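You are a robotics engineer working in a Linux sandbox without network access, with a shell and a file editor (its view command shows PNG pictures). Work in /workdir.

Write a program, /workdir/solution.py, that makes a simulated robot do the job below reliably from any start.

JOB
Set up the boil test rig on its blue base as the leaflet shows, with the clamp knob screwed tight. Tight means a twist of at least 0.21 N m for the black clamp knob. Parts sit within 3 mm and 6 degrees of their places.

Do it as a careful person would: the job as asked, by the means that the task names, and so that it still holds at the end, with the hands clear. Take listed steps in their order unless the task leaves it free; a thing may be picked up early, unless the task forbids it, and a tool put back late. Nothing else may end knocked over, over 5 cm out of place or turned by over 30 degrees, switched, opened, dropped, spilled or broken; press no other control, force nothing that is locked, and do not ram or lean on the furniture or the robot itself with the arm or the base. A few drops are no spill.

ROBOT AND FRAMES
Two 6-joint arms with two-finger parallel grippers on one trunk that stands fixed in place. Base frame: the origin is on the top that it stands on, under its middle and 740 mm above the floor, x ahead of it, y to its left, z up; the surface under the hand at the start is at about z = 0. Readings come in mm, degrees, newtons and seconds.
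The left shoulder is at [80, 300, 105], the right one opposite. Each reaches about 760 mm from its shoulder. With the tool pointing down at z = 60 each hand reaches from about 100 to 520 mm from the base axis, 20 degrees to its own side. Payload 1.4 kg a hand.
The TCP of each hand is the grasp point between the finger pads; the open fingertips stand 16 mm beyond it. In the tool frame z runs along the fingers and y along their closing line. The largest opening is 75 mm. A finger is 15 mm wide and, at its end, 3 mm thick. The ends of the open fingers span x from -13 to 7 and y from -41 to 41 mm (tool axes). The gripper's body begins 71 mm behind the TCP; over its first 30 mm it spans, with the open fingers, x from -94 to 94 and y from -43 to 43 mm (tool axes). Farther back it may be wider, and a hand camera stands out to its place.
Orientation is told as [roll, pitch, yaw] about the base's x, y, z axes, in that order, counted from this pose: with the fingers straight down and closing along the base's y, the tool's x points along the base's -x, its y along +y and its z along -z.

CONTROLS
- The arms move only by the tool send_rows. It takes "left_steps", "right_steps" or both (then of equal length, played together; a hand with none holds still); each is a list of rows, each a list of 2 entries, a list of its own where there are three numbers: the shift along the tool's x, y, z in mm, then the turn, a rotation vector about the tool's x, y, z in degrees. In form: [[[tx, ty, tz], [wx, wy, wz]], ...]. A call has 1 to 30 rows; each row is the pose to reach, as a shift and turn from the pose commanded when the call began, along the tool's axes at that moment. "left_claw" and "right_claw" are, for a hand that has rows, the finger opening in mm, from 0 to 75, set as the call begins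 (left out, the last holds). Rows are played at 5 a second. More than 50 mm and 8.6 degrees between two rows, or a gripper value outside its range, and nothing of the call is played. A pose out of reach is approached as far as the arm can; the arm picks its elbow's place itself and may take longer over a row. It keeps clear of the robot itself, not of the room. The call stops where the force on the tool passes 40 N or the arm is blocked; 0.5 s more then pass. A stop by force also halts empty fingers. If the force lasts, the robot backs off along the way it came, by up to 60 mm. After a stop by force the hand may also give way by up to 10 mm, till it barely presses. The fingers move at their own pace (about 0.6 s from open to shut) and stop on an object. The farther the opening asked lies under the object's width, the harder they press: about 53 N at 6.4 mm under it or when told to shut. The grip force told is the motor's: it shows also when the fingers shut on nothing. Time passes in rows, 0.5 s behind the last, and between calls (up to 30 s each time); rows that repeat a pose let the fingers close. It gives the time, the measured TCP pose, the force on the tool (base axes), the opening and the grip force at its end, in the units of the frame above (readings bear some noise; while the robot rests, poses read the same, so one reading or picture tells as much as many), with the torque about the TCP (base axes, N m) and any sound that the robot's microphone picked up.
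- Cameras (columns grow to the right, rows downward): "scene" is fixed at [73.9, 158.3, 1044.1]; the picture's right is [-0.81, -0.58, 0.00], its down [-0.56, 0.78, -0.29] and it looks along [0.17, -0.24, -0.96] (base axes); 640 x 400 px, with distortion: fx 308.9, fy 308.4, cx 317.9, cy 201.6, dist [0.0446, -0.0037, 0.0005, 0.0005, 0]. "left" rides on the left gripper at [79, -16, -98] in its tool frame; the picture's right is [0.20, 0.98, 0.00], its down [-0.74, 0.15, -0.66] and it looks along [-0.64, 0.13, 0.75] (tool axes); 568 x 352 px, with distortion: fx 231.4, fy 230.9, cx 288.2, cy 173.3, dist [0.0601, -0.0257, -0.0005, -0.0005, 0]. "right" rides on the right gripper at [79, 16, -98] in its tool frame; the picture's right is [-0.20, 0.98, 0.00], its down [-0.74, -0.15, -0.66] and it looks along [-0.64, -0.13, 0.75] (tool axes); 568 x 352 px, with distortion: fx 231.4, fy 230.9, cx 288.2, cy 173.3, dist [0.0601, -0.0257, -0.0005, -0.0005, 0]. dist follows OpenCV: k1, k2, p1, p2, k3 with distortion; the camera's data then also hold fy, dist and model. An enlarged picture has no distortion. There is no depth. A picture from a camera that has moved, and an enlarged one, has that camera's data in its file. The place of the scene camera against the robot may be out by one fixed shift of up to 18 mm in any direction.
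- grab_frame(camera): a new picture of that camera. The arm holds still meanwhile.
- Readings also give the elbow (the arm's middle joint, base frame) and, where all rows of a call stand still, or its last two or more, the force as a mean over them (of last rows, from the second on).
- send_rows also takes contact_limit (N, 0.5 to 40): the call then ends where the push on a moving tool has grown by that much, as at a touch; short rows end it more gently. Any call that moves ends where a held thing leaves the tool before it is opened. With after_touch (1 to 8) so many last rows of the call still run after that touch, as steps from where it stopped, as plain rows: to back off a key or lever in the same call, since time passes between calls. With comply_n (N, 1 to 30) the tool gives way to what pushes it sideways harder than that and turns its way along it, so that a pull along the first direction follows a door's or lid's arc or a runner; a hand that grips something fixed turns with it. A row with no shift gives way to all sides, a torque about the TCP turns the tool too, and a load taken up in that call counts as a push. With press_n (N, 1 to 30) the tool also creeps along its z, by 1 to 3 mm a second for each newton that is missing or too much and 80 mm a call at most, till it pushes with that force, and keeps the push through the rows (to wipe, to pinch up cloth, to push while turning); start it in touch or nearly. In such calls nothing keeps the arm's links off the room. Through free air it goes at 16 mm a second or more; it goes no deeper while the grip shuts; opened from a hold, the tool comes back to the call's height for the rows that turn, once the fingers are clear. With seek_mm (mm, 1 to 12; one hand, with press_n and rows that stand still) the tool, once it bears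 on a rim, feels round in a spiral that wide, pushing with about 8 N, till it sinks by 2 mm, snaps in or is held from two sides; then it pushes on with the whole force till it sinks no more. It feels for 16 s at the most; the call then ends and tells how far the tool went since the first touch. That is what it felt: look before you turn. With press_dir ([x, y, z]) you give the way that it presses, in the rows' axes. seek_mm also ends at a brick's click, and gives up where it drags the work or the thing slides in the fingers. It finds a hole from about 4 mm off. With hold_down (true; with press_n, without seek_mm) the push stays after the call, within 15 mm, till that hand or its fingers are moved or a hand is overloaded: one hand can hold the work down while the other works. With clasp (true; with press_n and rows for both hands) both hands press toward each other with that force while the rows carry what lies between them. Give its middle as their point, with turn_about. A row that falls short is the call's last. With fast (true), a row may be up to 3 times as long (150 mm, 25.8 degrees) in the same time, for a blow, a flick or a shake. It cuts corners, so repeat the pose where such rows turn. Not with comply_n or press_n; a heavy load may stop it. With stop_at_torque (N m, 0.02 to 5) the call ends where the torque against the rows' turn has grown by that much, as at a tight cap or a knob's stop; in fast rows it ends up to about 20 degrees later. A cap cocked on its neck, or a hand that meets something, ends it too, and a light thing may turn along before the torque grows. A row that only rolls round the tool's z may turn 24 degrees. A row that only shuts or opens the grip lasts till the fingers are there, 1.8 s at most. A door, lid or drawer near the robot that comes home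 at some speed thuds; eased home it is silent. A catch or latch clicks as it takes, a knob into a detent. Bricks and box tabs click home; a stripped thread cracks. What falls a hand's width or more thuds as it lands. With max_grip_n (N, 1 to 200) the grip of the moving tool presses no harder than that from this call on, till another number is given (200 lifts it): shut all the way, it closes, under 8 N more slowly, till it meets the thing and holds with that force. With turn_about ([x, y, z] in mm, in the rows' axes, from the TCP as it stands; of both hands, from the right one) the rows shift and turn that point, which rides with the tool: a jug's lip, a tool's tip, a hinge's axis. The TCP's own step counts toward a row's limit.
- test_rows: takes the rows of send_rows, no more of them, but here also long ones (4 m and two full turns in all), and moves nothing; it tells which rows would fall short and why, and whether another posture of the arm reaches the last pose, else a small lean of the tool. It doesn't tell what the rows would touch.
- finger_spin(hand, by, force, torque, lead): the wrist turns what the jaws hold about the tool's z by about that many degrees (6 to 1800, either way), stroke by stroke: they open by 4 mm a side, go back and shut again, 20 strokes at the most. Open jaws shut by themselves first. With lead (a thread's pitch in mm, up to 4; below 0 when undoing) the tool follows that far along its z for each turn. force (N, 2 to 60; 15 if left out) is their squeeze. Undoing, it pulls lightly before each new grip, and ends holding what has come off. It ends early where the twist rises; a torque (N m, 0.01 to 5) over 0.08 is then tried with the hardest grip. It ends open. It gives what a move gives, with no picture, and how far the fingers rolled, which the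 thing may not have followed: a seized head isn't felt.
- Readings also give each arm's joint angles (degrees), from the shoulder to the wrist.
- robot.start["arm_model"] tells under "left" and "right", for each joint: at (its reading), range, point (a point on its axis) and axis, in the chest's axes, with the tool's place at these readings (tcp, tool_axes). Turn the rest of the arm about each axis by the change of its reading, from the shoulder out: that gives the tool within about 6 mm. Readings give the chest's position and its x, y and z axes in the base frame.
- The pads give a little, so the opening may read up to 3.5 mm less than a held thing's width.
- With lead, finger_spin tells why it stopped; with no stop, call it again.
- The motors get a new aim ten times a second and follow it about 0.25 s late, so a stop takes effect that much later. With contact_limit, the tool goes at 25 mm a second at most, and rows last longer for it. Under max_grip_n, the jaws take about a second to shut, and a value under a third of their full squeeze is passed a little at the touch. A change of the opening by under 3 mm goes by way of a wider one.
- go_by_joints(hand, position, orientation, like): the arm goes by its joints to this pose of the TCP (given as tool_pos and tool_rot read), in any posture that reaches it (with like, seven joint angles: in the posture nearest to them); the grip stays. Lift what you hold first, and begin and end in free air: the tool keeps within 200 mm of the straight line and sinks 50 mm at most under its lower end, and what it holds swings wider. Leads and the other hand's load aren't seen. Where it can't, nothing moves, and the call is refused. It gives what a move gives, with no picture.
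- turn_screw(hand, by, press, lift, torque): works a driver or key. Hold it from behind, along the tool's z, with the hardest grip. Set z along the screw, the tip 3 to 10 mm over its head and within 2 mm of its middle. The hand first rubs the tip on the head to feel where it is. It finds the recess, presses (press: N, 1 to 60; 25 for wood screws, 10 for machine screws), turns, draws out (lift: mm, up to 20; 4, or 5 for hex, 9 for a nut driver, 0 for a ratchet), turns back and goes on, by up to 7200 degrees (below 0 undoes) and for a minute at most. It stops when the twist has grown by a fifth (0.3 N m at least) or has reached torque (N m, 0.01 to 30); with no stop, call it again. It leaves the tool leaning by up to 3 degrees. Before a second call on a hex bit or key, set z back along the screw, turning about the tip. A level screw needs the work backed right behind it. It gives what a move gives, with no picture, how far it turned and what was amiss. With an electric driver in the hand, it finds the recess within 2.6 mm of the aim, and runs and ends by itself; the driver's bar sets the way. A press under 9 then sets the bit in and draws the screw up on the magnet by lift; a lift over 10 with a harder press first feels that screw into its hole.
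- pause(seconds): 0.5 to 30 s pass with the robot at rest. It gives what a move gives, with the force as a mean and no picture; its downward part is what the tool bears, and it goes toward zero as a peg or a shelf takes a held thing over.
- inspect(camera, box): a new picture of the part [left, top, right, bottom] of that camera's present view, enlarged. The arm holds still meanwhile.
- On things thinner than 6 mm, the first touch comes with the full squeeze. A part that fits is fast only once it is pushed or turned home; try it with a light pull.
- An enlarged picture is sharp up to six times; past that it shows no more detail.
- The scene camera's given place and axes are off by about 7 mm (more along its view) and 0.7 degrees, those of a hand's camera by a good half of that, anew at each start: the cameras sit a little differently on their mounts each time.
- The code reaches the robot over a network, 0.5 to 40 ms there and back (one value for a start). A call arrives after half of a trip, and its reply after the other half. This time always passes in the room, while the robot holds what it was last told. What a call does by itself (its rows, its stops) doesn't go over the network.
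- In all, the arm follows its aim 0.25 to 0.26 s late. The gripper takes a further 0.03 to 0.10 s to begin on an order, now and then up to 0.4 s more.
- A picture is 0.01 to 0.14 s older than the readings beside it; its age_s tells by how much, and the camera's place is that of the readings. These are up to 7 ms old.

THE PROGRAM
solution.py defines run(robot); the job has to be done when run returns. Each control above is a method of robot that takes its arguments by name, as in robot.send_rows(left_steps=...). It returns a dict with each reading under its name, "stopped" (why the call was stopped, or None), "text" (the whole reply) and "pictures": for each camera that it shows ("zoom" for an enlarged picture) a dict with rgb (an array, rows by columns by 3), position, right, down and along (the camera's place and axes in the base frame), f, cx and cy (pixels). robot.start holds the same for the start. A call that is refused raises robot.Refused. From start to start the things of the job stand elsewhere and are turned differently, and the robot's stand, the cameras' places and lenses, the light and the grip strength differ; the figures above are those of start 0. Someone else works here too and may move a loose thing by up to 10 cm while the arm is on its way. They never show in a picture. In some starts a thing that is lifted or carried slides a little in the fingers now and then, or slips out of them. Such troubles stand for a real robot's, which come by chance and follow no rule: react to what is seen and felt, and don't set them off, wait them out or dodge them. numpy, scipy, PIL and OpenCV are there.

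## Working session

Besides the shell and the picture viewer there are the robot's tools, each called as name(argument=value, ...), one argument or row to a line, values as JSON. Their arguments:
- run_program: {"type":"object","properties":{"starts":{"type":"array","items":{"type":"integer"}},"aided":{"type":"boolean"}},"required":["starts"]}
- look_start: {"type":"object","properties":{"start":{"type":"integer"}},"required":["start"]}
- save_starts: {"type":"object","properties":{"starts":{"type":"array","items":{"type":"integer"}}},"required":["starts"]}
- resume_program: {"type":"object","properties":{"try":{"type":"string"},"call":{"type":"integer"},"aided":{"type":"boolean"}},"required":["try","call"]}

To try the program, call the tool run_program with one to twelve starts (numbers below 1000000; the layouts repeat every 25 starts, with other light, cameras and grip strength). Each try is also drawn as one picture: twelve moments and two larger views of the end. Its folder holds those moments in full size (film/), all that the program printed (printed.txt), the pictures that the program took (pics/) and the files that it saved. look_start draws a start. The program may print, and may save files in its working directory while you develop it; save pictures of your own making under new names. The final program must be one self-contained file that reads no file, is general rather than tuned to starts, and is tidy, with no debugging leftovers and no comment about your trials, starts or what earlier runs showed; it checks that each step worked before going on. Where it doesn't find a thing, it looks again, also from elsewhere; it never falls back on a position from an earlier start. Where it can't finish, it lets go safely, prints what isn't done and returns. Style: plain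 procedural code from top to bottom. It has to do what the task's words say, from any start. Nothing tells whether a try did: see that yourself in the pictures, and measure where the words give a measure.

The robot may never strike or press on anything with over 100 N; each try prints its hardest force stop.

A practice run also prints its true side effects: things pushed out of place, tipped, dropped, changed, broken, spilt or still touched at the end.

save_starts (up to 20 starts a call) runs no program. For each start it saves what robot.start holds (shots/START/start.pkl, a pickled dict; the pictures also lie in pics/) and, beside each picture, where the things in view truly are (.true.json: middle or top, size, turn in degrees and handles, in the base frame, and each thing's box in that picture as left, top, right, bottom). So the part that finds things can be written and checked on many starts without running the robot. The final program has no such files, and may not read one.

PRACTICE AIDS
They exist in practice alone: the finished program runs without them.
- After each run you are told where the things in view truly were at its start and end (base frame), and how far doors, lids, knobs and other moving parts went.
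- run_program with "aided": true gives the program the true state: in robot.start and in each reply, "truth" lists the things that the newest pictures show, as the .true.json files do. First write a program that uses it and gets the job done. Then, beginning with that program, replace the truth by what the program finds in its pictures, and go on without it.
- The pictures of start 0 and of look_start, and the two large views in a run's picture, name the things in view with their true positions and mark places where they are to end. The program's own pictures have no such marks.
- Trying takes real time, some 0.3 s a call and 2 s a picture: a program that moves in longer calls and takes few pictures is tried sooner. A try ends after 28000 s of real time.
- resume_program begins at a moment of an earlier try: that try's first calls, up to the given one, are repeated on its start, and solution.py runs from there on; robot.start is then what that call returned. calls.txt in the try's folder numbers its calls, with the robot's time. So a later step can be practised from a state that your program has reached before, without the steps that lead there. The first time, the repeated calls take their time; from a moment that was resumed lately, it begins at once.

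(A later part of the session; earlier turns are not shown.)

```bash
cd /workdir; cat src/a_*.py src/f_*.py
```

```text
import math

import cv2
import numpy as np
from scipy.sparse.csgraph import dijkstra
from scipy.spatial.transform import Rotation


class Record:
    """A few named values."""

    def __init__(self, **values):
        self.__dict__.update(values)


class Trouble(Exception):
    """A step that could not be done as planned."""


# ---------------------------------------------------------------- poses
# A pose is a 4 x 4 matrix in millimetres, or an array of them; angles are in degrees.

X, Y, Z = np.eye(3)
HANDS = ("left", "right")


def unit(v):
    v = np.asarray(v, float)
    return v / np.maximum(np.linalg.norm(v, axis=-1, keepdims=True), 1e-12)


def norm(v):
    return float(np.linalg.norm(v))


def turn(rotvec):
    return cv2.Rodrigues(np.radians(np.asarray(rotvec, float)))[0]


def spin(axis, angles):
    """Turns about one unit axis by an array of angles."""
    x, y, z = axis
    K, a = np.array([[0, -z, y], [z, 0, -x], [-y, x, 0]]), np.radians(angles)[..., None, None]
    return np.eye(3) + np.sin(a) * K + (1 - np.cos(a)) * (K @ K)


def rotvec_of(R):
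    return Rotation.from_matrix(R).as_rotvec(degrees=True)


def pose(p=(0, 0, 0), R=np.eye(3)):
    T = np.zeros((np.shape(p)[:-1] or np.shape(R)[:-2]) + (4, 4))
    T[..., :3, :3], T[..., :3, 3], T[..., 3, 3] = R, p, 1
    return T


def inverse(T):
    back = np.swapaxes(T[..., :3, :3], -1, -2)
    return pose(-(back @ T[..., :3, 3:])[..., 0], back)


def apply(T, points):
    shift = T[..., None, :3, 3] if T.ndim > 2 and np.ndim(points) > 1 else T[..., :3, 3]
    return np.asarray(points, float) @ np.swapaxes(T[..., :3, :3], -1, -2) + shift


def shifted(T, shift):
    return pose(T[..., :3, 3] + shift, T[..., :3, :3])


def turned(T, rotvec, about):
    R = turn(rotvec)
    return pose(about - R @ about, R) @ T


def angle_between(a, b):
    return math.degrees(math.acos(np.clip(unit(a) @ unit(b), -1, 1)))


def wrap(angle, period=360.0):
    return (angle + period / 2) % period - period / 2


def heading(angle):
    return np.array([math.cos(math.radians(angle)), math.sin(math.radians(angle)), 0.0])


def bearing(v):
    return math.degrees(math.atan2(v[1], v[0]))


def between(A, B, s):
    return pose(A[:3, 3] + s * (B[:3, 3] - A[:3, 3]), turn(s * rotvec_of(B[:3, :3] @ A[:3, :3].T)) @ A[:3, :3])


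def gap(A, B):
    return norm(A[:3, 3] - B[:3, 3]), norm(rotvec_of(A[:3, :3] @ B[:3, :3].T))


TOOL_DOWN = np.diag([-1.0, 1.0, -1.0])


def tool_axes(yaw, lean):
    """Fingers closing level, leaning from straight down toward the heading yaw."""
    return turn(Z * yaw) @ turn(-Y * lean) @ TOOL_DOWN


# ---------------------------------------------------------------- arm kinematics
# Joint values here: swing, shoulder, elbow, wrist pitch, wrist yaw, roll, the same way round for both arms.

FOOT = {"left": pose([60, 300, 0]), "right": pose([60, -300, 0])}
SHOULDER = np.array([20.0, 0.0, 105.0])
UPPER_ARM = np.array([0.0, 0.0, 264.0])
FOREARM = np.array([245.0, 0.0, 60.0])
WRIST = np.array([74.0, 0.0, 0.0])
FLANGE_TO_TOOL = pose([166.3, 0.0, -44.0], np.array([[0.0, 0, 1], [0, 1, 0], [-1, 0, 0]]))
JOINT_AXES = np.array([Z, Y, Y, Y, -Z, X])
JOINT_STEPS = np.array([0 * X, SHOULDER, UPPER_ARM, FOREARM, WRIST, 0 * X])
LOWEST = np.array([-148.0, -88, -60, -88, -82, -118])
HIGHEST = np.array([148.0, 118, 85, 88, 82, 118])
LINK_MASSES = ((1.47, (0, 0, 132)), (0.98, (122, 0, 54)), (0.47, (55, 0, 30)), (0.4, (30, 0, 0)), (0.6, (85, 0, 0)))
LEAST_WRIST_REACH = 60.0


def chain(foot, q):
    """The frames of the six links and of the tool, for one set of joint values or an array of them."""
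    frames = [foot]
    for step, axis, angle in zip(JOINT_STEPS, JOINT_AXES, np.moveaxis(q, -1, 0)):
        frames.append(frames[-1] @ pose(step, spin(axis, angle)))
    return frames[1:] + [frames[-1] @ FLANGE_TO_TOOL]


def wrist_reach(q):
    """How far the wrist stands out from the swing axis; near it, a tool pose no longer tells the swing."""
    a, b, c = np.moveaxis(np.radians(np.cumsum(q[..., 1:4], -1)), -1, 0)
    return SHOULDER[0] + UPPER_ARM[2] * np.sin(a) + FOREARM[0] * np.cos(b) + FOREARM[2] * np.sin(b) + WRIST[0] * np.cos(c)


def joint_room(q):
    """About how many degrees a posture keeps from the joints' limits and from the swing axis."""
    return np.minimum(np.minimum(q - LOWEST, HIGHEST - q).min(-1), (wrist_reach(q) - LEAST_WRIST_REACH) / 3)


def joint_screws(frames):
    """For each joint a column: how one degree of it shifts and turns the hand's space at the foot."""
    links = np.stack(frames[:6], -3)
    axes = (links[..., :3, :3] @ JOINT_AXES[..., None])[..., 0]
    return np.swapaxes(np.concatenate([np.radians(np.cross(links[..., :3, 3], axes)), axes], -1), -1, -2)


def weight_torques(frames, screws):
    """The torques of the arm's own weight on its joints, in N m."""
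    torques, mass, moment = np.zeros(screws.shape[:-1]), 0.0, 0.0
    for joint in range(5, 0, -1):
        kg, centre = LINK_MASSES[joint - 1]
        mass, moment = mass + kg, moment + kg * apply(frames[joint], centre)
        rise = mass * np.degrees(screws[..., 2, joint]) + np.cross(screws[..., 3:, joint], moment)[..., 2]
        torques[..., joint] = -0.00981 * rise
    return torques


def solve_joints(foot, T):
    """The joint values for tool poses; a pose out of reach gets an elbow beyond its limit."""
    T = inverse(foot) @ T
    x, z = T[..., :3, 0], T[..., :3, 2]
    w = T[..., :3, 3] - 166.3 * z - 44.0 * x
    swing = np.arctan2(w[..., 1], w[..., 0])
    c, s = np.cos(swing), np.sin(swing)
    z_out, z_side = c * z[..., 0] + s * z[..., 1], c * z[..., 1] - s * z[..., 0]
    x_out = c * x[..., 0] + s * x[..., 1]
    y_out = c * T[..., 0, 1] + s * T[..., 1, 1]
    pitch = np.arctan2(-z[..., 2], z_out)
    yaw = -np.arcsin(np.clip(z_side, -1, 1))
    sp, cp = np.sin(pitch), np.cos(pitch)
    roll = np.arctan2(sp * y_out + cp * T[..., 2, 1], -(sp * x_out + cp * x[..., 2]))
    out = np.hypot(w[..., 0], w[..., 1]) - SHOULDER[0] - WRIST[0] * cp
    up = w[..., 2] - SHOULDER[2] + WRIST[0] * sp
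    a, b, d = norm(UPPER_ARM), norm(FOREARM), np.hypot(out, up)
    shoulder = np.arctan2(out, up) - np.arccos(np.clip((a * a + d * d - b * b) / (2 * a * d), -1, 1))
    elbow = np.arccos(np.clip((d * d - a * a - b * b) / (2 * a * b), -1, 1)) - math.atan2(FOREARM[0], FOREARM[2])
    return np.degrees(np.stack([swing, shoulder, elbow, pitch - shoulder - elbow, yaw, roll], -1))


def joint_reading(hand, reading):
    a, side = reading[hand + "_joint angles"], -1 if hand == "left" else 1
    return np.array([side * a[0], a[1], a[3] - 90, a[4], side * (a[5] - 90), side * a[6]])


def tool_reading(hand, reading):
    R = Rotation.from_euler("xyz", reading[hand + "_tool_rot"], degrees=True).as_matrix()
    return pose(reading[hand + "_tool_pos"], R @ TOOL_DOWN)


# ---------------------------------------------------------------- moving the arms
# The readings are off by what calibration finds: the joints' offsets and their sag, a shift and tilt of the whole
# arm, and the camera's seat. Plans are made in true postures and turned into read ones to be played.

OFFSETS, SAG, FOOT_SEAT, CAMERA_SEAT = slice(0, 6), slice(6, 12), slice(12, 18), slice(18, 24)
USUAL_ERROR = np.array([0.0] * 6 + [0, 0.04, 0.12, 0.3, 0.65, 0] + [0.0] * 12)
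ERROR_SPREAD = np.array([0.4, 0.6, 0.8, 3.5, 2, 3] + [0.001, 0.03, 0.05, 0.2, 0.3, 0.001]
                        + [20, 12, 8, 1, 1.5, 1] + [4.0] * 3 + [0.4] * 3)
JOINT_PLAY = np.array([0, 0.16, 0, 0, 0.12, 0])
STICTION = np.array([0.05, 0.12, 0.14, 0.65, 0.5, 0.5])
NARROW = 10.0


def joint_errors(error, q):
    frames = chain(np.eye(4), q)
    screws = joint_screws(frames)
    load = weight_torques(frames, screws)
    return error[OFFSETS] + error[SAG] * load + JOINT_PLAY * np.tanh(load / 0.05) + np.linalg.inv(screws) @ error[FOOT_SEAT]


def true_tool(arm, error, q):
    return chain(arm.foot, q + joint_errors(error, q))[-1]


def read_joints(job, arm):
    return joint_reading(arm.hand, job.reading)


def tool_pose(job, arm):
    return true_tool(arm, arm.error, read_joints(job, arm))


def posture(job, arm):
    q = read_joints(job, arm)
    return q + joint_errors(arm.error, q)


def as_read(arm, q):
    """The readings at which the arm truly has these postures."""
    goal = chain(arm.foot, q)[-1]
    read = solve_joints(arm.foot @ nudge(arm.error[FOOT_SEAT], np.zeros(3)), goal) - arm.error[OFFSETS]
    for _ in range(3):
        read = np.clip(read, LOWEST - 4, HIGHEST + 4)
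        read = solve_joints(arm.foot, goal @ inverse(true_tool(arm, arm.error, read)) @ chain(arm.foot, read)[-1])
    return np.clip(read, LOWEST - 4, HIGHEST + 4)


def room_of(arm, q):
    """The joint room of postures, in truth and as the robot reads them; less near the robot itself and where it once fell short."""
    read = as_read(arm, q)
    room = np.min([joint_room(q), joint_room(read), (own_clearance(arm, q) - 2) / 1.5]
                  + [(sweep(q, barred) - 35) / 4 for barred in arm.barred], 0)
    return np.where(sweep(read + joint_errors(arm.error, read), q) < 2, room, -9)


def opening_of(job, arm):
    return job.reading[arm.hand + "_grip_width"]


def play(job, arm, aims, claw=None):
    """Send the joints through the aims; tells whether they got through without a stop."""
    options = {} if claw is None else {arm.hand + "_claw": float(np.clip(claw, 0, WIDEST))}
    aims = np.clip(aims, LOWEST - 1.5, HIGHEST + 1.5)
    aims = np.vstack([np.linspace(arm.aim, aims[0], 2 + int(sweep(arm.aim, aims[0]) / 25))[1:-1], aims])
    for first in range(0, len(aims), 30):
        part = aims[first:first + 30]
        poses = chain(FOOT[arm.hand], np.vstack([arm.aim, part]))[-1]
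        rows = [[step[:3, 3].tolist(), rotvec_of(step[:3, :3]).tolist()] for step in inverse(poses[0]) @ poses[1:]]
        job.reading = job.robot.send_rows(**{arm.hand + "_steps": rows}, **options)
        job.stopped = job.reading["stopped"]
        if job.stopped or "short by" in job.reading["text"]:
            job.reading = job.robot.pause(seconds=0.6)
            arm.aim, arm.way = read_joints(job, arm), np.zeros(6)
            arm.barred += [] if job.stopped else [posture(job, arm)]
            return False
        arm.aim = part[-1]
    return True


def paced(arm, postures, mm, degrees):
    """Pick aims from a fine run of postures, starting and ending gently, and slowly where the readings' error changes fast."""
    q = as_read(arm, postures)
    poses = chain(np.eye(4), q)[-1]
    turns = np.linalg.norm(rotvec_of(poses[1:, :3, :3] @ np.swapaxes(poses[:-1, :3, :3], 1, 2)), axis=1)
    shifts = np.linalg.norm(np.diff(poses[:, :3, 3], axis=0), axis=1)
    joints, errors = (np.abs(np.diff(values, axis=0)).max(1) for values in (q, postures - q))
    cost = np.cumsum(np.max([shifts / mm, turns / degrees, joints / 9, np.minimum(errors, 1) / 0.6], 0))
    shares = np.cumsum([0.45] + [1.0] * math.ceil(cost[-1] - 0.8) + [0.35])
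    return q[[*np.minimum(np.searchsorted(cost, shares / shares[-1] * cost[-1]) + 1, len(q) - 1)[:-1], -1]]


def tool_groups(arm, opening):
    """The balls that ride on the tool, with those of what it holds."""
    load = [np.column_stack([apply(arm.hold, arm.load.kind.skin), np.full(len(arm.load.kind.skin), 3.0)])] if arm.load else []
    return hand_balls(arm, opening) + load


def transit_stack(job, arm):
    other = other_arm(job, arm)
    load = moved(tool_pose(job, other) @ other.hold, other.load.kind.blocks) if other.load else []
    return stacked(supports(job) + obstacles(job) + arm_blocks(other, posture(job, other), opening_of(job, other)) + load)


def travel(job, arm, goal, claw=None):
    """Go to a posture through free air, above all that may lie loose."""
    groups = tool_groups(arm, max(opening_of(job, arm), claw or 0))
    route = find_path(job, arm, posture(job, arm), goal, groups, transit_stack(job, arm))
    fine = np.vstack([np.linspace(a, b, 3 + int(sweep(a, b) / 2)) for a, b in zip(route, route[1:])])
    aims = paced(arm, fine, *((30, 6) if arm.load else (40, 7.2)))
    done = play(job, arm, np.vstack([aims, aims[-1]]), claw)
    arm.way = np.clip((route[-1] - route[-2]) / (2 * STICTION), -1, 1)
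    if not done or sweep(read_joints(job, arm), aims[-1]) > 45:
        arm.aim = read_joints(job, arm)
        raise Trouble(f"the {arm.hand} arm did not get through")


def go_home(job, arm):
    if sweep(posture(job, arm), arm.home) > 40:
        travel(job, arm, arm.home)


def follow(job, arm, path):
    """Move the aim as the joints change along a run of true postures; it keeps its lead, and leaps the stiction of a joint that turns back."""
    aims, aim = [], arm.aim
    for change in np.diff(as_read(arm, path), axis=0):
        way = np.clip(arm.way + change / (0.5 * STICTION), -1, 1)
        aim, arm.way = aim + change + STICTION * (way - arm.way), way
        aims.append(aim)
    return play(job, arm, np.array(aims))


def trace(job, arm, poses):
    """Move the tool as from the first of these poses through the others, wherever it is held to now."""
    return follow(job, arm, solve_joints(arm.foot, np.array(poses)))


def glide(job, arm, T, step=20.0):
    """Steer the tool straight to a true pose, by at most so many millimetres a row.

    A wrist joint that would turn back by only a little stays put; the three big joints then bring the pinch,
    or the foot of what is held, to its place.
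    """
    now, point = tool_pose(job, arm), apply(arm.hold, arm.load.kind.foot) if arm.load else PINCH
    shares = np.linspace(0, 1, 1 + max(1, math.ceil(max(np.divide(gap(now, T), (step, min(step / 2.5, 5)))))))
    path = solve_joints(arm.foot, np.array([between(now, T, share) for share in shares]))
    move = path[-1] - path[0]
    spared = np.where((move * arm.way <= 0) & (np.abs(move) < 1.1 * STICTION) & (np.arange(6) > 2), -move, 0)
    slopes = (apply(chain(arm.foot, path[-1] + 0.01 * np.eye(6))[-1], point) - apply(T, point)).T / 0.01
    spared[:3] = -np.linalg.solve(slopes[:, :3], slopes @ spared)
    return follow(job, arm, path + shares[:, None] * spared)


def relax(job, arm):
    """Set the aim where the arm is, so that it presses on nothing."""
    arm.way = np.zeros(6)
    play(job, arm, read_joints(job, arm)[None])


def set_claw(job, arm, opening):
    play(job, arm, np.array([arm.aim] * 2), opening)
```

```bash
cd /workdir; cat src/j_*.py | head -430
```

```text
# ---------------------------------------------------------------- watching closely
# A track is what is known of one shape's pose: the pose and the information on it, kept up from picture to picture.

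def new_track(shape, T, point, mm, degrees):
    """A track that is loose by so much along and about the axes of T's frame, at this point of that frame."""
    R, lever = T[:3, :3], point - apply(T, shape["middle"])
    rows = np.block([[R, np.radians(np.cross(R.T, lever)).T], [0 * R, R]])
    return Record(shape=shape, pose=T, known=rows.T @ held_by(mm, degrees) @ rows, share=0.0, in_view=0.0)


def refit(track, sights, mm, count=400, tries=1):
    """Bring the track up to these sights, seeking its edges within about so many millimetres, from so many first guesses."""
    pic, C, _ = sights[0]
    middle = track.shape["middle"]
    per_mm = pic["f"] / norm(apply(track.pose, middle) - C[:3, 3])
    reach = np.geomspace(max(mm * per_mm, 3), max(0.5 * per_mm, 2), 4)

    def merit(fit):
        gone = nudge_of(inverse(track.pose) @ fit.pose, middle)
        return fit.share - 0.004 * gone @ track.known @ gone

    starts = SCATTER[:tries] @ np.linalg.cholesky(np.linalg.inv(track.known)).T
    fit = max((fit_pose(track.shape, track.pose, sights, track.known, reach, count, start) for start in starts), key=merit)
    track.share, track.in_view = fit.share, fit.in_view
    if fit.share > SEEN:
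        track.pose = fit.pose
        track.known = np.linalg.inv(np.linalg.inv(track.known + fit.told) + np.linalg.inv(held_by(0.4, 0.25)))
    return fit.share > SEEN


SEEN = 0.42
SCATTER = np.vstack([np.zeros(6), np.kron(np.random.default_rng(0).normal(size=(30, 6)), [[1.2], [-1.2]])])


def box_around(kind, T, margin):
    skin = apply(T, kind.skin)
    return corners_around((skin.min(0) + skin.max(0)) / 2, np.ptp(skin, axis=0) / 2 + margin)


def hold_track(arm, looseness=1.0):
    return new_track(arm.load.kind.shape, arm.hold, PINCH, looseness * np.array([1.5, 0.8, 1.5]), looseness * np.array([1.5, 4, 2]))


def watch_hold(job, arm, track, pics):
    """See how the hand holds its load; if that matches worse than before, it may have slid, and is sought more widely."""
    back = inverse(tool_pose(job, arm))
    sights = [(pic, back @ C, [(shape, back @ T) for shape, T in blockers]) for pic, C, blockers in sights_of(job, pics, arm.load)]
    usual, before = track.share or 0.68, arm.hold
    refit(track, sights, 3, tries=3 if track.share else 9)
    if track.share < usual - 0.08:
        wide = hold_track(arm, 3.0)
        refit(wide, sights, 4, tries=33)
        if wide.share > max(track.share + 0.06, SEEN):
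            track = wide
    keep('hold', n=pics[-1]['n'], ns=[p['n'] for p in pics], kind=arm.load.kind.name, before=before, pose=track.pose, share=track.share, in_view=track.in_view, tool=tool_pose(job, arm))
    arm.hold = track.pose
    return track


# ---------------------------------------------------------------- watching the rig
# A camera tells little along its line of sight, so the free hand watches from the side. While the hands work at the
# rig, each arm's frame is trimmed till the rig lies in its pictures where it is held to be.

SWAYING = (POT_RING, POT, LID, BUNG, PROBE_ARM, KNOB, THERMOMETER)
RIG_CORNERS = corners_around((0, 0, 95), (67, 100, 95))


def trim(job, arm, pics, things):
    """Set the arm's frame, and with it these pictures of its camera, right by the base and the things on it."""
    back = inverse(job.base.pose)
    shape = mesh(*[placed(back @ thing.pose, solid) for thing in (job.base, *things) for solid in thing.kind.solids])
    first = arm.rig is None
    arm.rig = new_track(shape, job.base.pose, tool_pose(job, arm)[:3, 3], 2.0, (0.35, 0.35, 0.6)) if first else arm.rig
    arm.rig.shape = shape
    refit(arm.rig, sights_of(job, pics, job.base, *things), 5 if first else 2.5, 1200)
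    shift, arm.rig.pose = job.base.pose @ inverse(arm.rig.pose), job.base.pose
    arm.foot = shift @ arm.foot
    for pic in pics:
        pic["pose"] = shift @ pic["pose"]
    keep('trim', n=pics[0]['n'], hand=arm.hand, shift=shift, share=arm.rig.share, in_view=arm.rig.in_view, off=nudge_of(FOOT[arm.hand] @ inverse(arm.foot), apply(job.base.pose, (0, 0, 80))))


def end_trims(job):
    """Undo the trims. The base is loose, so half of what they agree on is taken for a move of its own."""
    middle = apply(job.base.pose, BASE.middle)
    seen = np.mean([nudge_of(FOOT[arm.hand] @ inverse(arm.foot), middle) for arm in job.arms.values()], 0)
    for thing in (job.base, *job.mounted):
        thing.pose = nudge(seen * (0.5, 0.5, 0, 0, 0, 0.5), middle) @ thing.pose
    for arm in job.arms.values():
        arm.foot, arm.rig = FOOT[arm.hand], None


def review(job, pics, things):
    """See anew how these mounted things sit, each starting from where the thing that bears it now is."""
    before = {thing: thing.pose for thing in (job.base, *job.mounted)}
    for thing, step in zip(job.mounted, LEAFLET_STEPS):
        bearer = receiver(job, step)
        if thing in things:
            thing.pose = bearer.pose @ between(step.seat, inverse(before[bearer]) @ thing.pose, 0.7)
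            track = new_track(thing.kind.shape, thing.pose, thing.pose[:3, 3], (0.6, 0.6, 1.5 if step.kind is KNOB else 0.5), (1.2, 1.2, 2))
            if refit(track, sights_of(job, pics, thing), 2.5, 300) and track.in_view > 0.15:
                thing.pose = track.pose
            keep('review', n=pics[0]['n'], kind=thing.kind.name, pose=thing.pose, share=track.share, in_view=track.in_view, off=nudge_of(inverse(job.base.pose @ step.place) @ thing.pose, thing.kind.middle))


def watch_rig(job, viewers, points, anew):
    """Close pictures of the points from these hands, in trimmed frames; anew, the things that can sway are reviewed too."""
    close, swaying = [], [thing for thing in job.mounted if thing.kind in SWAYING]
    for arm in viewers:
        for holder in filter(lambda holder: holder.load, job.arms.values()):
            holder.load.pose = tool_pose(job, holder) @ holder.hold
        pics = [look(job, arm, points), look(job, arm, apply(job.base.pose, RIG_CORNERS))]
        if anew and swaying and arm is not viewers[-1]:
            trim(job, arm, pics, [thing for thing in job.mounted if thing not in swaying])
            review(job, pics, swaying)
        trim(job, arm, pics, job.mounted)
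        close.append(pics[0])
    return [{**pic, "grippers": grippers_of(job)} for pic in close]


def post_witness(job, arm, points, tools):
    """Bring the other hand to where it sees the points from the side, clear of this arm at those tool poses.

    Gives the arms to look with, this one last.
    """
    middle = points.mean(0)
    own = unit(apply(tools[0], arm.given_mount[:3, 3]) - middle)

    def liking(_, q, eyes):
        ways = eyes - middle
        across = np.linalg.norm(np.cross(unit(ways), own), axis=1)
        return 5 * np.minimum(across, 0.9) - np.abs(elevation(ways) - 30) / 20 - np.abs(np.linalg.norm(ways, axis=1) - 250) / 100

    keep_off = [b for T in tools for b in arm_blocks(arm, solve_joints(arm.foot, T), opening_of(job, arm) + RELEASE_GAP)]
    try:
        return [take_view(job, best_views(job, [other_arm(job, arm)], points, liking, keep_off=keep_off, margin=28), False), arm]
    except Trouble:
        go_home(job, other_arm(job, arm))
        return [arm]


# ---------------------------------------------------------------- taking and setting down

def pinch_height(job, arm):
    return apply(tool_pose(job, arm), PINCH)[2]


def lead_of(job, arm):
    """How far the aim lies below the hand; it grows as the hand presses down."""
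    return np.diff(apply(chain(arm.foot, np.array([arm.aim, read_joints(job, arm)]))[-1], PINCH)[:, 2])[0]


def lift(job, arm, T):
    if not glide(job, arm, T, 14.0):
        glide(job, arm, T, 14.0)


def check_hold(job, arm):
    """Raise trouble if what the hand held has left it."""
    if arm.load and opening_of(job, arm) < arm.held_width - 3:
        thing, arm.load = arm.load, None
        job.things.remove(thing)
        job.last_place = apply(tool_pose(job, arm), PINCH)
        raise Trouble(f"the {thing.kind.name} slipped out of the fingers")


def take(job, thing, plan):
    """Come down on the thing, following it in the pictures, and lift it as far as planned."""
    arm, kind, up = plan.arm, thing.kind, upward(plan.tool)
    tool_on_part, planned = inverse(thing.pose) @ plan.tool, plan.tool
    go_home(job, other_arm(job, arm))
    travel(job, arm, solve_joints(arm.foot, shifted(planned, BENCH_RISES[0] * up)), plan.width + TAKE_GAP)
    tilt = 1.0 if abs(wrap(angle_between(thing.pose[:3, 2], Z), 90)) < 3 and len(leanings(job, thing.pose[:3, 3], kind.radius)) == 1 else 5.0
    track = new_track(kind.shape, thing.pose, apply(thing.pose, kind.middle), (4, 4, 2), (tilt, tilt, 6))
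    try:
        for rise in (28, 17, 11):
            pic = look(job, arm, box_around(kind, thing.pose, 12))
            seen = refit(track, sights_of(job, [pic], thing), 3, tries=17 if rise > 20 else 3)
            keep('take', n=pic['n'], kind=kind.name, rise=rise, before=thing.pose, pose=track.pose, share=track.share, in_view=track.in_view)
            if not seen and track.in_view > 0.3:
                job.things.remove(thing)
                raise Trouble(f"the {kind.name} is not where it was")
            thing.pose = track.pose
            if max(np.divide(gap(thing.pose @ tool_on_part, planned), (10, 10))) > 1:
                raise Trouble(f"the {kind.name} lies otherwise than planned")
            glide(job, arm, shifted(thing.pose @ tool_on_part, rise * up), 10.0)
        for rise in (7.5, 4.5, 2, 0):
            glide(job, arm, shifted(thing.pose @ tool_on_part, rise * up))
        if max(np.divide(gap(tool_pose(job, arm), thing.pose @ tool_on_part), (4, 3))) > 1:
            raise Trouble(f"the fingers could not get round the {kind.name}")
        set_claw(job, arm, 0)
        keep('grip', kind=kind.name, width=plan.width, opening=opening_of(job, arm), off=nudge_of(inverse(thing.pose @ tool_on_part) @ tool_pose(job, arm), PINCH), state=state(job))
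        if not -4.5 < opening_of(job, arm) - plan.width < 2.5:
            set_claw(job, arm, plan.width + TAKE_GAP)
            raise Trouble(f"the fingers missed the {kind.name}")
        arm.load, arm.hold, arm.held_width, thing.held = thing, inverse(tool_pose(job, arm)) @ thing.pose, opening_of(job, arm), True
        arm.hold[1, 3] -= (arm.hold @ np.append(apply(tool_on_part, PINCH), 1))[1]
        arm.grip_width = plan.width
    finally:
        if not (arm.load and plan.in_place):
            lift(job, arm, shifted(planned, BENCH_RISES[0] * up))
    check_hold(job, arm)


def lower(job, arm, T, rises, steer_down_to, push=5.0):
    """Step down through the rises over the tool pose T till something holds the hand up; tells the rise left."""
    start, goal = lead_of(job, arm), apply(T, PINCH)[2]
    for before, rise in zip([pinch_height(job, arm) - goal, *rises], rises):
        height = pinch_height(job, arm)
        if rise >= steer_down_to:
            done = glide(job, arm, shifted(T, rise * Z), 6.0)
        else:
            done = trace(job, arm, shifted(T, np.linspace(before * Z, rise * Z, 2 + int(abs(before - rise) / 6))))
        keep('lower', rise=rise, off=apply(tool_pose(job, arm) @ arm.hold, arm.load.kind.foot) - apply(T @ arm.hold, arm.load.kind.foot), rot=rotvec_of(tool_pose(job, arm)[:3, :3] @ T[:3, :3].T), lead=lead_of(job, arm) - start, force=job.reading[arm.hand + "_wrist_force"], stopped=job.reading["stopped"])
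        check_hold(job, arm)
        start += np.clip(lead_of(job, arm) - start, 0, 0.1 * abs(height - pinch_height(job, arm)))
        if not done or lead_of(job, arm) - start > push:
            break
    return pinch_height(job, arm) - goal


def let_go(job, arm):
    """Take the push off, and open the fingers just enough."""
    relax(job, arm)
    thing = arm.load
    thing.pose, thing.held, arm.load = tool_pose(job, arm) @ arm.hold, False, None
    set_claw(job, arm, arm.grip_width + RELEASE_GAP)


def set_down(job, arm, tool):
    """Put what the hand holds on the bench, with the tool at about that pose."""
    hover = shifted(tool, BENCH_RISES[0] * Z)
    travel(job, arm, solve_joints(arm.foot, hover))
    try:
        lower(job, arm, tool, (20, 9, 5, 2, -1, -3, -5), 2, 3.0)
        let_go(job, arm)
        set_claw(job, arm, arm.grip_width + TAKE_GAP)
    finally:
        lift(job, arm, hover)


# ---------------------------------------------------------------- seating a part

def as_seated(job, step, T):
    """Of the poses that are just like T for the step's part, the one that is turned most like its seat."""
    poses = T @ step.kind.same
    return poses[(poses[:, :3, :3] * seat_of(job, step)[:3, :3]).sum((1, 2)).argmax()]


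def at_seat(job, step, T):
    """Is the step's part, at this pose, on its way in?"""
    off = inverse(seat_of(job, step)) @ as_seated(job, step, T)
    return norm(off[:2, 3]) < 7 and -5 < off[2, 3] < step.entry + 6 and angle_between(off[:3, 2], Z) < 12


def misfit(job, step, T):
    """How badly the step's part sits at this pose; up to 1 is good, and 1.8 about the most that will do."""
    seat, place, middle = receiver(job, step).pose @ step.seat, job.base.pose @ step.place, step.kind.middle
    height, tilt = apply(inverse(seat), T[:3, 3])[2], angle_between(T[:3, 2], seat[:3, 2])
    aside = norm((apply(T, middle) - apply(place, middle))[:2])
    if step.kind is KNOB:
        return max(height / 2.5, tilt / 5, aside / 2.2)
    return max(abs(height) / 1.6, tilt / 3.6, aside / (1.0 if step.kind in (POT_RING, PROBE_ARM) else 1.7))


def put_in(job, arm, step, viewers, drop):
    """Line up what the hand holds by the pictures and lower it; where it is held up, look again and try once more."""
    planned, track = seat_of(job, step) @ inverse(arm.hold), hold_track(arm)
    height = pinch_height(job, arm) - apply(planned, PINCH)[2]
    halts = step.entry + np.array([15, 8, 5.5]) if height > step.entry + 10 else [min(height + 3, step.entry + 5.5)] * 2
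    for attempt in range(4):
        for number, rise in enumerate(halts):
            now = tool_pose(job, arm) @ arm.hold
            points = np.vstack([box_around(step.kind, now, 8), box_around(step.kind, shifted(now, -min(rise + 8, 30) * Z), 14)])
            pics = watch_rig(job, viewers, points, number == 0)
            track = watch_hold(job, arm, track, pics)
            review(job, pics, [receiver(job, step)])
            goal = seat_of(job, step) @ inverse(arm.hold)
            if max(np.divide(gap(goal, planned), (12, 8))) > 1:
                raise Trouble(f"the {step.kind.name} has slid in the fingers")
            glide(job, arm, shifted(goal, rise * Z), 6.0)
            check_hold(job, arm)
        rises = [rise for rise in step.entry + np.r_[3, 0.5, -2, -4.5, -8:-200:-9] if drop + 1.5 < rise < halts[-1]]
        left = lower(job, arm, goal, rises + [drop] + [-1.5, -2.5, -3.5] * int(drop == 0), step.entry - 3, 5.0 + attempt)
        if left < drop + 2.5 or (attempt and left < step.entry - 12):
            return left
        print(f"   held up at {left:.1f}/{drop:.0f}")
        relax(job, arm)
        halts = [min(left + 7, step.entry + 5.5)] * 2
        glide(job, arm, shifted(goal, halts[0] * Z), 6.0)
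    raise Trouble(f"the {step.kind.name} stopped {left:.0f} mm short of its seat")


def check_seat(job, step, thing, viewers):
    """Look whether the thing, now free, sits where it should; only then does it count as mounted."""
    guesses, thing.pose = (seat_of(job, step), thing.pose), seat_of(job, step)
    pics = watch_rig(job, viewers, box_around(step.kind, thing.pose, 22), True)
    tracks = [new_track(step.kind.shape, T, T[:3, 3], mm, 2.5) for T, mm in zip(guesses, (1.2, (2.5, 2.5, 4)))]
    for track, tries in zip(tracks, (5, 13)):
        refit(track, sights_of(job, pics, thing), 2.5, tries=tries)
    track = tracks[int(tracks[1].share > tracks[0].share + 0.05)]
    keep('seated', n=pics[0]['n'], ns=[p['n'] for p in pics], kind=thing.kind.name, pose=track.pose, share=track.share, shares=[t.share for t in tracks], in_view=track.in_view, off=nudge_of(inverse(job.base.pose @ step.place) @ track.pose, step.kind.middle))
    print(f"   seen {track.share:.2f} {track.in_view:.2f} misfit {misfit(job, step, track.pose):.1f}", np.round(nudge_of(inverse(job.base.pose @ step.place) @ track.pose, step.kind.middle), 1)[:5 if len(step.kind.same) >= ROUND else 6])
    if track.in_view > 0.15:
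        if track.share < SEEN:
            job.things.remove(thing)
            job.last_place = thing.pose[:3, 3]
            raise Trouble(f"the {step.kind.name} is not in its seat")
        thing.pose = track.pose
        if misfit(job, step, thing.pose) > job.leeway:
            job.leeway = min(job.leeway + 0.3, 1.8)
            raise Trouble(f"the {step.kind.name} sits askew")
    thing.seated = True
    job.mounted.append(thing)


def seat(job, arm, step, tool, drop):
    """Put what the hand holds into its seat, with the tool ending at about that pose, and see that it sits."""
    thing, place = arm.load, seat_of(job, step)
    arm.hold = inverse(tool) @ as_seated(job, step, tool @ arm.hold)
    top = step.entry + 26
    if at_seat(job, step, tool_pose(job, arm) @ arm.hold):
        top = min(top, pinch_height(job, arm) - apply(tool, PINCH)[2] + BENCH_RISES[0])
    else:
        go_home(job, other_arm(job, arm))
        travel(job, arm, solve_joints(arm.foot, shifted(tool, top * Z)))
    skin = job.dice.permutation(step.kind.skin)[:12]
    points = np.vstack([apply(shifted(place, (min(top, step.entry) + 8) * Z), skin * (1, 1, 0.3) + 0.7 * step.kind.foot),
                        apply(place, skin[:6] * (1, 1, 0) + (2 * step.kind.middle[2] - step.kind.foot[2] + 4) * Z)])
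    viewers = post_witness(job, arm, points, shifted(tool, np.linspace(top * Z, drop * Z, 4)))
    try:
        try:
            check_hold(job, arm)
            left = put_in(job, arm, step, viewers, drop)
            print(f"   left {left:.1f}/{drop:.0f} {len(viewers)}", end="")
            let_go(job, arm)
        except Trouble as trouble:
            if arm.load:
                raise
            print(trouble)
            thing.pose, thing.held = tool_pose(job, arm) @ arm.hold, False
            job.things.append(thing)
            set_claw(job, arm, arm.grip_width + RELEASE_GAP)
        lift(job, arm, shifted(tool_pose(job, arm), min(22, apply(tool, PINCH)[2] + top - pinch_height(job, arm)) * Z))
        check_seat(job, step, thing, viewers)
    finally:
        if not arm.load or top > step.entry + 10:
            lift(job, arm, shifted(tool, top * Z))
        end_trims(job)


def deliver(job, arm, step):
    """Take what the hand holds to its seat or, if this hold won't do for that, to a stop on the bench."""
    thing = arm.load
    check_hold(job, arm)
    watch_hold(job, arm, hold_track(arm), [look(job, arm, box_around(thing.kind, tool_pose(job, arm) @ arm.hold, 14))])
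    now = tool_pose(job, arm) @ arm.hold
    if at_seat(job, step, now):
        return seat(job, arm, step, seat_of(job, step) @ inverse(as_seated(job, step, now)) @ tool_pose(job, arm), 0)
    holds = Record(tools=inverse(arm.hold)[None], widths=np.array([arm.grip_width]), costs=np.zeros(1))
    ways = ways_to_seat(job, arm, thing, holds, step)
    if ways.costs[0] < np.inf and (job.direct or ways.costs[0] < REGRIP_COST):
        return seat(job, arm, step, ways.tools[0], ways.left[0])
    job.stops = job.stops or rate_stops(job, thing, {a: ways_to_seat(job, a, thing, holds_of(a, thing.kind), step).costs for a in job.arms.values()})
    tool = best_stop(job, arm, thing, holds)[2]
    if tool is None:
        raise Trouble(f"there is no place to set the {thing.kind.name} down")
    set_down(job, arm, tool)


# ---------------------------------------------------------------- screwing the knob tight
# The arm cannot point straight down that high, so the hand swings round the stud, stroke by stroke.

KNOB_DOWN = 183.5
FIRM_TWIST = 0.36
USUAL_DRAG = 0.08


def plan_strokes(job, knob):
    """The arm, the tool's pose at the start of a stroke, the width of the knob there, and the stroke's angle."""
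    best = Record(cost=np.inf)
    for arm in job.arms.values():
        holds = holds_of(arm, KNOB)
        for stroke in (120, 105, 90, 75, 60, 45):
            ways = ways_at(job, arm, knob, holds, knob.pose, np.array([25.0, 0, -8]), drop=-8, stroke=stroke)
            costs = ways.costs + holds.costs + 400 / stroke
            if costs.min() < best.cost:
                best = Record(arm=arm, tool=ways.tools[costs.argmin()], width=holds.widths[costs.argmin()], stroke=stroke, cost=costs.min())
    if best.cost == np.inf:
        raise Trouble("there is no way to turn the knob")
    return best


def twist_felt(job, arm, axis):
    lever = (tool_pose(job, arm)[:3, 3] - axis) / 1000
    return job.reading[arm.hand + "_torque"][2] + np.cross(lever, job.reading[arm.hand + "_wrist_force"])[2]


def turn_once(job, plan, start, axis, drags, twists, leap):
    """One clockwise stroke in leaps, and in small steps once the knob resists; gives the angle and whether it is firm.

    drags keeps what was felt at each angle before, which is the arm's own friction; twists keeps what went beyond it.
    """
    arm, angle = plan.arm, 0
    while angle < plan.stroke:
        goal = min(angle + 4 if twists[-1] > 0.15 else (angle // leap + 1) * leap, plan.stroke)
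        angles = [*np.linspace(angle, goal, 1 + math.ceil((goal - angle) / 6)), goal]
        done, angle = trace(job, arm, [turned(start, -Z * a, axis) for a in angles]), goal
        felt, before = twist_felt(job, arm, axis), drags.setdefault(round(angle / 15), [USUAL_DRAG] * 2)
        twists.append(felt - np.median(before))
        keep('twist', angle=angle, felt=felt, net=twists[-1], force=job.reading[arm.hand + "_wrist_force"], off=apply(tool_pose(job, arm), PINCH) - axis)
        before += [felt] if twists[-1] < 0.1 else []
        if not done or np.mean(twists[-3:]) > FIRM_TWIST:
            return angle, done
    return angle, False


def tighten(job, knob):
    """Turn the knob down its thread till it is home and resists firmly."""
    height = apply(inverse(job.base.pose), knob.pose[:3, 3])[2]
    knob.pose = job.base.pose @ pose((*POST, height))
    plan = plan_strokes(job, knob)
    arm, tool_on_knob, drags, twists = plan.arm, inverse(knob.pose) @ plan.tool, {}, [0.0] * 3
    print(f"{job.reading['time']:.0f} s strokes of {plan.stroke} {arm.hand} cost {plan.cost:.1f}")
    go_home(job, other_arm(job, arm))
    travel(job, arm, solve_joints(arm.foot, shifted(plan.tool, 25 * Z)), plan.width + TAKE_GAP)
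    swept = [turned(shifted(plan.tool, rise * Z), -Z * a, knob.pose[:3, 3]) for rise in (-8, 20) for a in np.linspace(0, plan.stroke, 5)]
    viewers = post_witness(job, arm, apply(knob.pose, corners_around((0, 0, 0), (20, 20, 10))), swept)
```

```bash
cd /workdir; cat src/j_*.py | sed -n 430,540p; cat src/i_*.py
```

```text
    viewers = post_witness(job, arm, apply(knob.pose, corners_around((0, 0, 0), (20, 20, 10))), swept)
    try:
        glide(job, arm, shifted(plan.tool, 10 * Z))
        for stroke in range(round(12 * 360 / plan.stroke)):
            if stroke % 3 == 0 or height < KNOB_DOWN + 2.5:
                end_trims(job)
                pics = watch_rig(job, viewers, box_around(KNOB, knob.pose, 30), False)
                track = new_track(KNOB.shape, knob.pose, knob.pose[:3, 3], (0.4, 0.4, 1.5), 1.0)
                refit(track, sights_of(job, pics, knob), 2, tries=3)
                height = apply(inverse(job.base.pose), track.pose[:3, 3])[2]
                knob.pose = job.base.pose @ pose((*POST, height))
                keep('knob', n=pics[0]['n'], kind='knob', pose=track.pose, share=track.share, height=height)
            start, axis = knob.pose @ tool_on_knob, knob.pose[:3, 3]
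            glide(job, arm, start)
            glide(job, arm, start)
            set_claw(job, arm, 0)
            if abs(opening_of(job, arm) - plan.width) > 4:
                raise Trouble("the fingers missed the knob")
            relax(job, arm)
            start = tool_pose(job, arm)
            axis = axis + start[:3, 1] * (start[:3, 1] @ (apply(start, PINCH) - axis))
            angle, firm = turn_once(job, plan, start, axis, drags, twists, 45 if height > KNOB_DOWN + 2.5 else 15)
            relax(job, arm)
            set_claw(job, arm, plan.width + TAKE_GAP)
            if firm and height < KNOB_DOWN + 1.8:
                print(f"   tight after {stroke} strokes, height {height:.1f}", np.round(twists[-7:], 2))
                return
            trace(job, arm, [turned(start, -Z * a, axis) for a in np.linspace(angle, 0, 1 + math.ceil(angle / 7.5))])
    finally:
        set_claw(job, arm, plan.width + TAKE_GAP)
        lift(job, arm, shifted(tool_pose(job, arm), 25 * Z))
        end_trims(job)
    raise Trouble("the knob did not come tight")


# ---------------------------------------------------------------- the job

def inspect_at(job, place):
    """Look closely from above at what lies at this place."""
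    def liking(arm, q, eyes):
        ways = eyes - place
        return np.minimum(elevation(ways), 68) / 10 - np.abs(np.linalg.norm(ways, axis=1) - 260) / 60

    points = corners_around(place, (55, 55, 0))
    nearest = min(loose(job), key=lambda thing: norm(apply(thing.pose, thing.kind.middle) - place), default=None)
    scan(job, take_view(job, best_views(job, list(job.arms.values()), points, liking, nearest, checks=12)))


def locate(job, kind):
    """The loose things of this kind that were seen just now; looks near, then everywhere, then from other sides."""
    if kind is SCREEN and loose(job, kind):
        return loose(job, kind)
    for side in (0 * X, 0 * X, Y, -Y, X):
        for thing in loose(job, kind):
            job.last_place = apply(thing.pose, kind.middle)
            inspect_at(job, job.last_place)
            found = [t for t in loose(job, kind) if norm(t.pose[:3, 3] - job.last_place) < 140]
            if found:
                return found
        spots = bench_spots(job)
        if job.last_place is not None:
            spots, job.last_place = spots[np.linalg.norm(spots - job.last_place, axis=1) < 200], None
        survey(job, spots, lambda: loose(job, kind), side)
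    raise Trouble(f"the {kind.name} was not found")


def fetch(job, step):
    """Take the step's part: where it sits askew in its seat, or else from the bench."""
    plans = []
    askew = [thing for thing in loose(job, step.kind) if at_seat(job, step, thing.pose)]
    for thing in askew or locate(job, step.kind):
        try:
            plans.append((plan_take(job, thing, step, bool(askew)), thing, job.stops))
        except Trouble as trouble:
            print(trouble)
    if not plans:
        raise Trouble(f"the {step.kind.name} is out of reach")
    plan, thing, job.stops = min(plans, key=lambda entry: entry[0].cost)
    job.direct = plan.direct
    print(f"{job.reading['time']:.0f} s {step.kind.name} {plan.arm.hand[0]} {plan.cost:.1f} {'' if plan.direct else 'regrip'}", end="")
    take(job, thing, plan)


def mount(job, step):
    job.leeway = 1.0
    for _ in range(12):
        try:
            holder = [arm for arm in job.arms.values() if arm.load]
            deliver(job, holder[0], step) if holder else fetch(job, step)
        except Trouble as trouble:
            print("  !", trouble)
        if len(job.mounted) > LEAFLET_STEPS.index(step):
            return tighten(job, job.mounted[-1]) if step.kind is KNOB else None
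    raise Trouble(f"the {step.kind.name} could not be put in place")


def get_ready(job):
    raise_hands(job)
    first = find_base(job)
    park_arms(job)
    for arm in (first, other_arm(job, first)):
        calibrate(job, arm)
    find_leaflet(job)
    for T in HOLDERS:
        new_thing(job, SCREEN, job.base.pose @ T)
    wanted = [step.kind for step in LEAFLET_STEPS]
    survey(job, bench_spots(job), lambda: all(len(loose(job, kind)) >= wanted.count(kind) for kind in wanted))


# ---------------------------------------------------------------- choosing holds
# A part is taken and set down along an upright line. Where no one hold serves both its place and its seat, it is
# set down on the bench another way round and taken again.

LEANS = np.arange(-180, 180, 7.5)
TAKE_GAP, RELEASE_GAP = 13.0, 6.0
BENCH_RISES = np.array([45.0, 25, 12, 0])
REGRIP_COST = 4.0


def holds_of(arm, kind):
    """All ways to hold a kind: the tool's pose in the part's frame, the width between the pads, and a cost."""
    if arm.hand not in kind.holds:
        found = []
        for point, way, width, merit in kind.grips:
            axes = np.array([tool_axes(way, lean) for lean in LEANS])
            tools = pose(point - axes @ PINCH, axes)
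            fingers, palm = (clearance(apply(tools, balls[:, :3]), balls[:, 3], stacked(kind.blocks), 8) for balls in hand_balls(arm, width + 4))
            found += [(tool, width, -merit) for tool in tools[(fingers > 0.3) & (palm > 6)]]
        kind.holds[arm.hand] = Record(**dict(zip(("tools", "widths", "costs"), map(np.array, zip(*found)))))
    return kind.holds[arm.hand]


def upward(tools):
    """The way that is nearest to straight up and lies along the pads."""
    closing = tools[..., :3, 1]
    return unit(Z - closing[..., 2:] * closing)


def strain(arm, q, opening, stacks):
    """How awkward and how tight these postures are: nothing at best, endless where they cannot be had."""
    fingers, palm = hand_balls(arm, opening)
    under, around = (arm_clearance(arm, q, [fingers, palm + [0, 0, 0, 2]], stack, enough) for stack, enough in zip(stacks, (3, 6)))
    room = room_of(arm, q)
    cost = (np.interp(room, (0.5, 4, 8, 16), (9, 3, 1, 0)) + np.interp(under, (-1, 1, 3), (6, 0.8, 0))
            + np.interp(around, (0, 2, 6), (6, 1.5, 0)) + np.interp(wrist_reach(q), (80, 170), (1.5, 0))
            + np.interp(np.abs(q[:, 4]), (45, 75), (0, 1.5)))
    return np.where((room > 0.5) & (under > -1) & (around > 0), cost, np.inf)


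def ways_at(job, arm, thing, holds, T, rises=BENCH_RISES, spread=TAKE_GAP, drop=0, slant=0.5, stroke=0):
    """For each hold, the best way to have the thing at T or at a pose just like it: cost, tool pose, and the rise left over.

    A round thing may be asked to turn clockwise from there by so many degrees of stroke.
    """
    other = other_arm(job, arm)
    around = obstacles(job, thing) + arm_blocks(other, other.home, NARROW) + (moved(T, thing.kind.blocks) if spread == TAKE_GAP else [])
    stacks = stacked(supports(job)), stacked(around)
    tools = T @ thing.kind.same[:, None] @ holds.tools
    costs, left = np.full(tools.shape[:2], np.inf), np.zeros(tools.shape[:2])
    upright = (np.abs(tools[..., 2, 1]) < slant) & (tools[..., 2, 2] < 0.1)
    for width in np.unique(holds.widths):
        i, k = np.nonzero(upright & (holds.widths == width))
        q = solve_joints(arm.foot, shifted(tools[i, k, None], rises[:, None] * upward(tools[i, k, None])))
        camera = apply(tools[i, k], arm.given_mount[:3, 3])[:, 2]
        near = (joint_room(q[:, rises >= drop]) > 0.5).all(1) & (camera + drop > 20)
        if near.any():
            i, k, q = i[near], k[near], q[near]
            along = strain(arm, q.reshape(-1, 6), min(width + spread, WIDEST), stacks).reshape(len(q), -1)
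            worst = np.maximum.accumulate(along, 1) + np.where(rises <= drop, 0.08 * rises.clip(0), np.inf)
            lean = np.degrees(np.arctan2(-tools[i, k, 2, 0], -tools[i, k, 2, 2]))
            costs[i, k] = worst.min(1) + np.abs(lean - 22) / 60 + 3 * np.abs(tools[i, k, 2, 1])
            left[i, k] = rises[worst.argmin(1)]
    costs = np.max([np.roll(costs, k, 0) for k in range(1 + stroke * ROUND // 360)], 0)
    best = costs.argmin(0), np.arange(len(holds.widths))
    return Record(costs=costs[best], tools=tools[best], left=left[best])


def receiver(job, step):
    return next(thing for thing in job.things if thing.seated and thing.kind is step.onto)


def seat_of(job, step):
    """Where the step's part goes in the thing that takes it; within the play that it has there, toward its true place."""
    on, place = receiver(job, step).pose @ step.seat, job.base.pose @ step.place
    way = (place[:3, 3] - on[:3, 3]) * [1, 1, 0]
    return pose(on[:3, 3] + unit(way) * min(norm(way), 0.6), place[:3, :3])


def ways_to_seat(job, arm, thing, holds, step):
    """As ways_at, along the whole way in; a hold far to the side of what goes in is of no use here."""
    rises = np.unique(np.r_[0:step.drop + 1:4, 8:step.entry + 10:16, step.entry + 26])[::-1].astype(float)
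    ways = ways_at(job, arm, thing, holds, seat_of(job, step), rises, RELEASE_GAP, step.drop)
    ways.costs[np.linalg.norm(apply(holds.tools, PINCH)[:, :2], axis=1) > 60] = np.inf
    return ways


def resting_places(job, thing):
    """Poses in which the thing could lie level and free on the bench, at a few places that have room around them."""
    kind, stack, spots = thing.kind, stacked(obstacles(job, thing)), bench_spots(job)
    liking = clearance(spots[:, None], [0.0], stack, kind.radius + 45) - np.abs(spots[:, 0] - 270) / 5 - np.abs(spots[:, 1]) / 8
    liking -= 100 * (np.abs(beyond(job, spots, BOARD).max(1)) < 25)
    turns, places = kind.lies[::4][kind.lies[::4, 2, 2] > -0.1], []
    for _ in range(8 * (kind is not SCREEN)):
        spot = spots[liking.argmax()]
        liking -= 1000 * (np.linalg.norm(spots - spot, axis=1) < 100)
        poses = settled(job, kind, pose(spot - turns @ kind.middle, turns), spot + 1e5 * Z)
        skins = apply(poses, kind.skin)
        places += list(poses[(np.ptp(ground_height(job, skins), axis=1) < 0.5) & (clearance(skins, [0.0], stack, 20) > 14)])
    return places


def rate_stops(job, thing, onward):
    """Poses at which to let the thing go on the bench, each with what it costs to go on from there, cheapest first.

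    A part that can lie on its side may be let go a little tilted, to tip into its rest.
    """
    kind, stops = thing.kind, []
    for T in resting_places(job, thing):
        cost = min((ways_at(job, arm, thing, holds_of(arm, kind), T, slant=0.1).costs + holds_of(arm, kind).costs + costs).min()
                   for arm, costs in onward.items())
        cost = REGRIP_COST + min(cost, 25 + abs(T[1, 3]) / 100 + job.dice.uniform(0, 3))
        tilted = [T @ S @ pose(R=turn(X * 12)) for S in kind.same[:ROUND:2] if abs((T @ S)[2, 0]) < 0.1 and 90 in kind.rests]
        stops += [(cost, T)] + [(cost + 1.5, settled(job, kind, leaning, T[:3, 3] + 1e5 * Z)) for leaning in tilted]
    return sorted(stops, key=lambda stop: stop[0])


def best_stop(job, arm, thing, holds, limit=np.inf):
    """The cheapest of the rated stops that one of the holds can reach, if under the limit: cost, hold and tool pose."""
    best = limit, None, None
    for cost, T in job.stops:
        if cost + holds.costs.min(initial=np.inf) < best[0]:
            ways = ways_at(job, arm, thing, holds, T, slant=0.1)
            totals = cost + holds.costs + ways.costs
            if totals.min() < best[0]:
                best = totals.min(), totals.argmin(), ways.tools[totals.argmin()]
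    return best


def plan_take(job, thing, step, in_place):
    """The arm, the tool's pose and the width with which to take the thing, on to its seat or to a stop on the bench.

    In place, it is at its seat already and only has to be set right.
    """
    options, onward, best = [], {}, Record(cost=np.inf)
    for arm in job.arms.values():
        holds = holds_of(arm, thing.kind)
        taking = ways_at(job, arm, thing, holds, thing.pose)
        onward[arm] = np.zeros(len(holds.costs)) if in_place else ways_to_seat(job, arm, thing, holds, step).costs
        able = np.isfinite(taking.costs)
        options.append((arm, taking.tools[able], onward[arm][able],
                        Record(tools=holds.tools[able], widths=holds.widths[able], costs=(holds.costs + taking.costs)[able])))
    for arm, tools, seating, holds in options:
        for tool, width, cost in zip(tools, holds.widths, holds.costs + seating):
            if cost < best.cost:
                best = Record(arm=arm, tool=tool, width=width, cost=cost, direct=True, in_place=in_place)
    job.stops = rate_stops(job, thing, onward) if best.cost > 2.5 * REGRIP_COST and not in_place else []
    for arm, tools, _, holds in options:
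        cost, k, _ = best_stop(job, arm, thing, holds, best.cost)
        if k is not None:
            best = Record(arm=arm, tool=tools[k], width=holds.widths[k], cost=cost, direct=False, in_place=False)
    if best.cost == np.inf:
        raise Trouble(f"there is no way to take the {thing.kind.name}")
    return best
```

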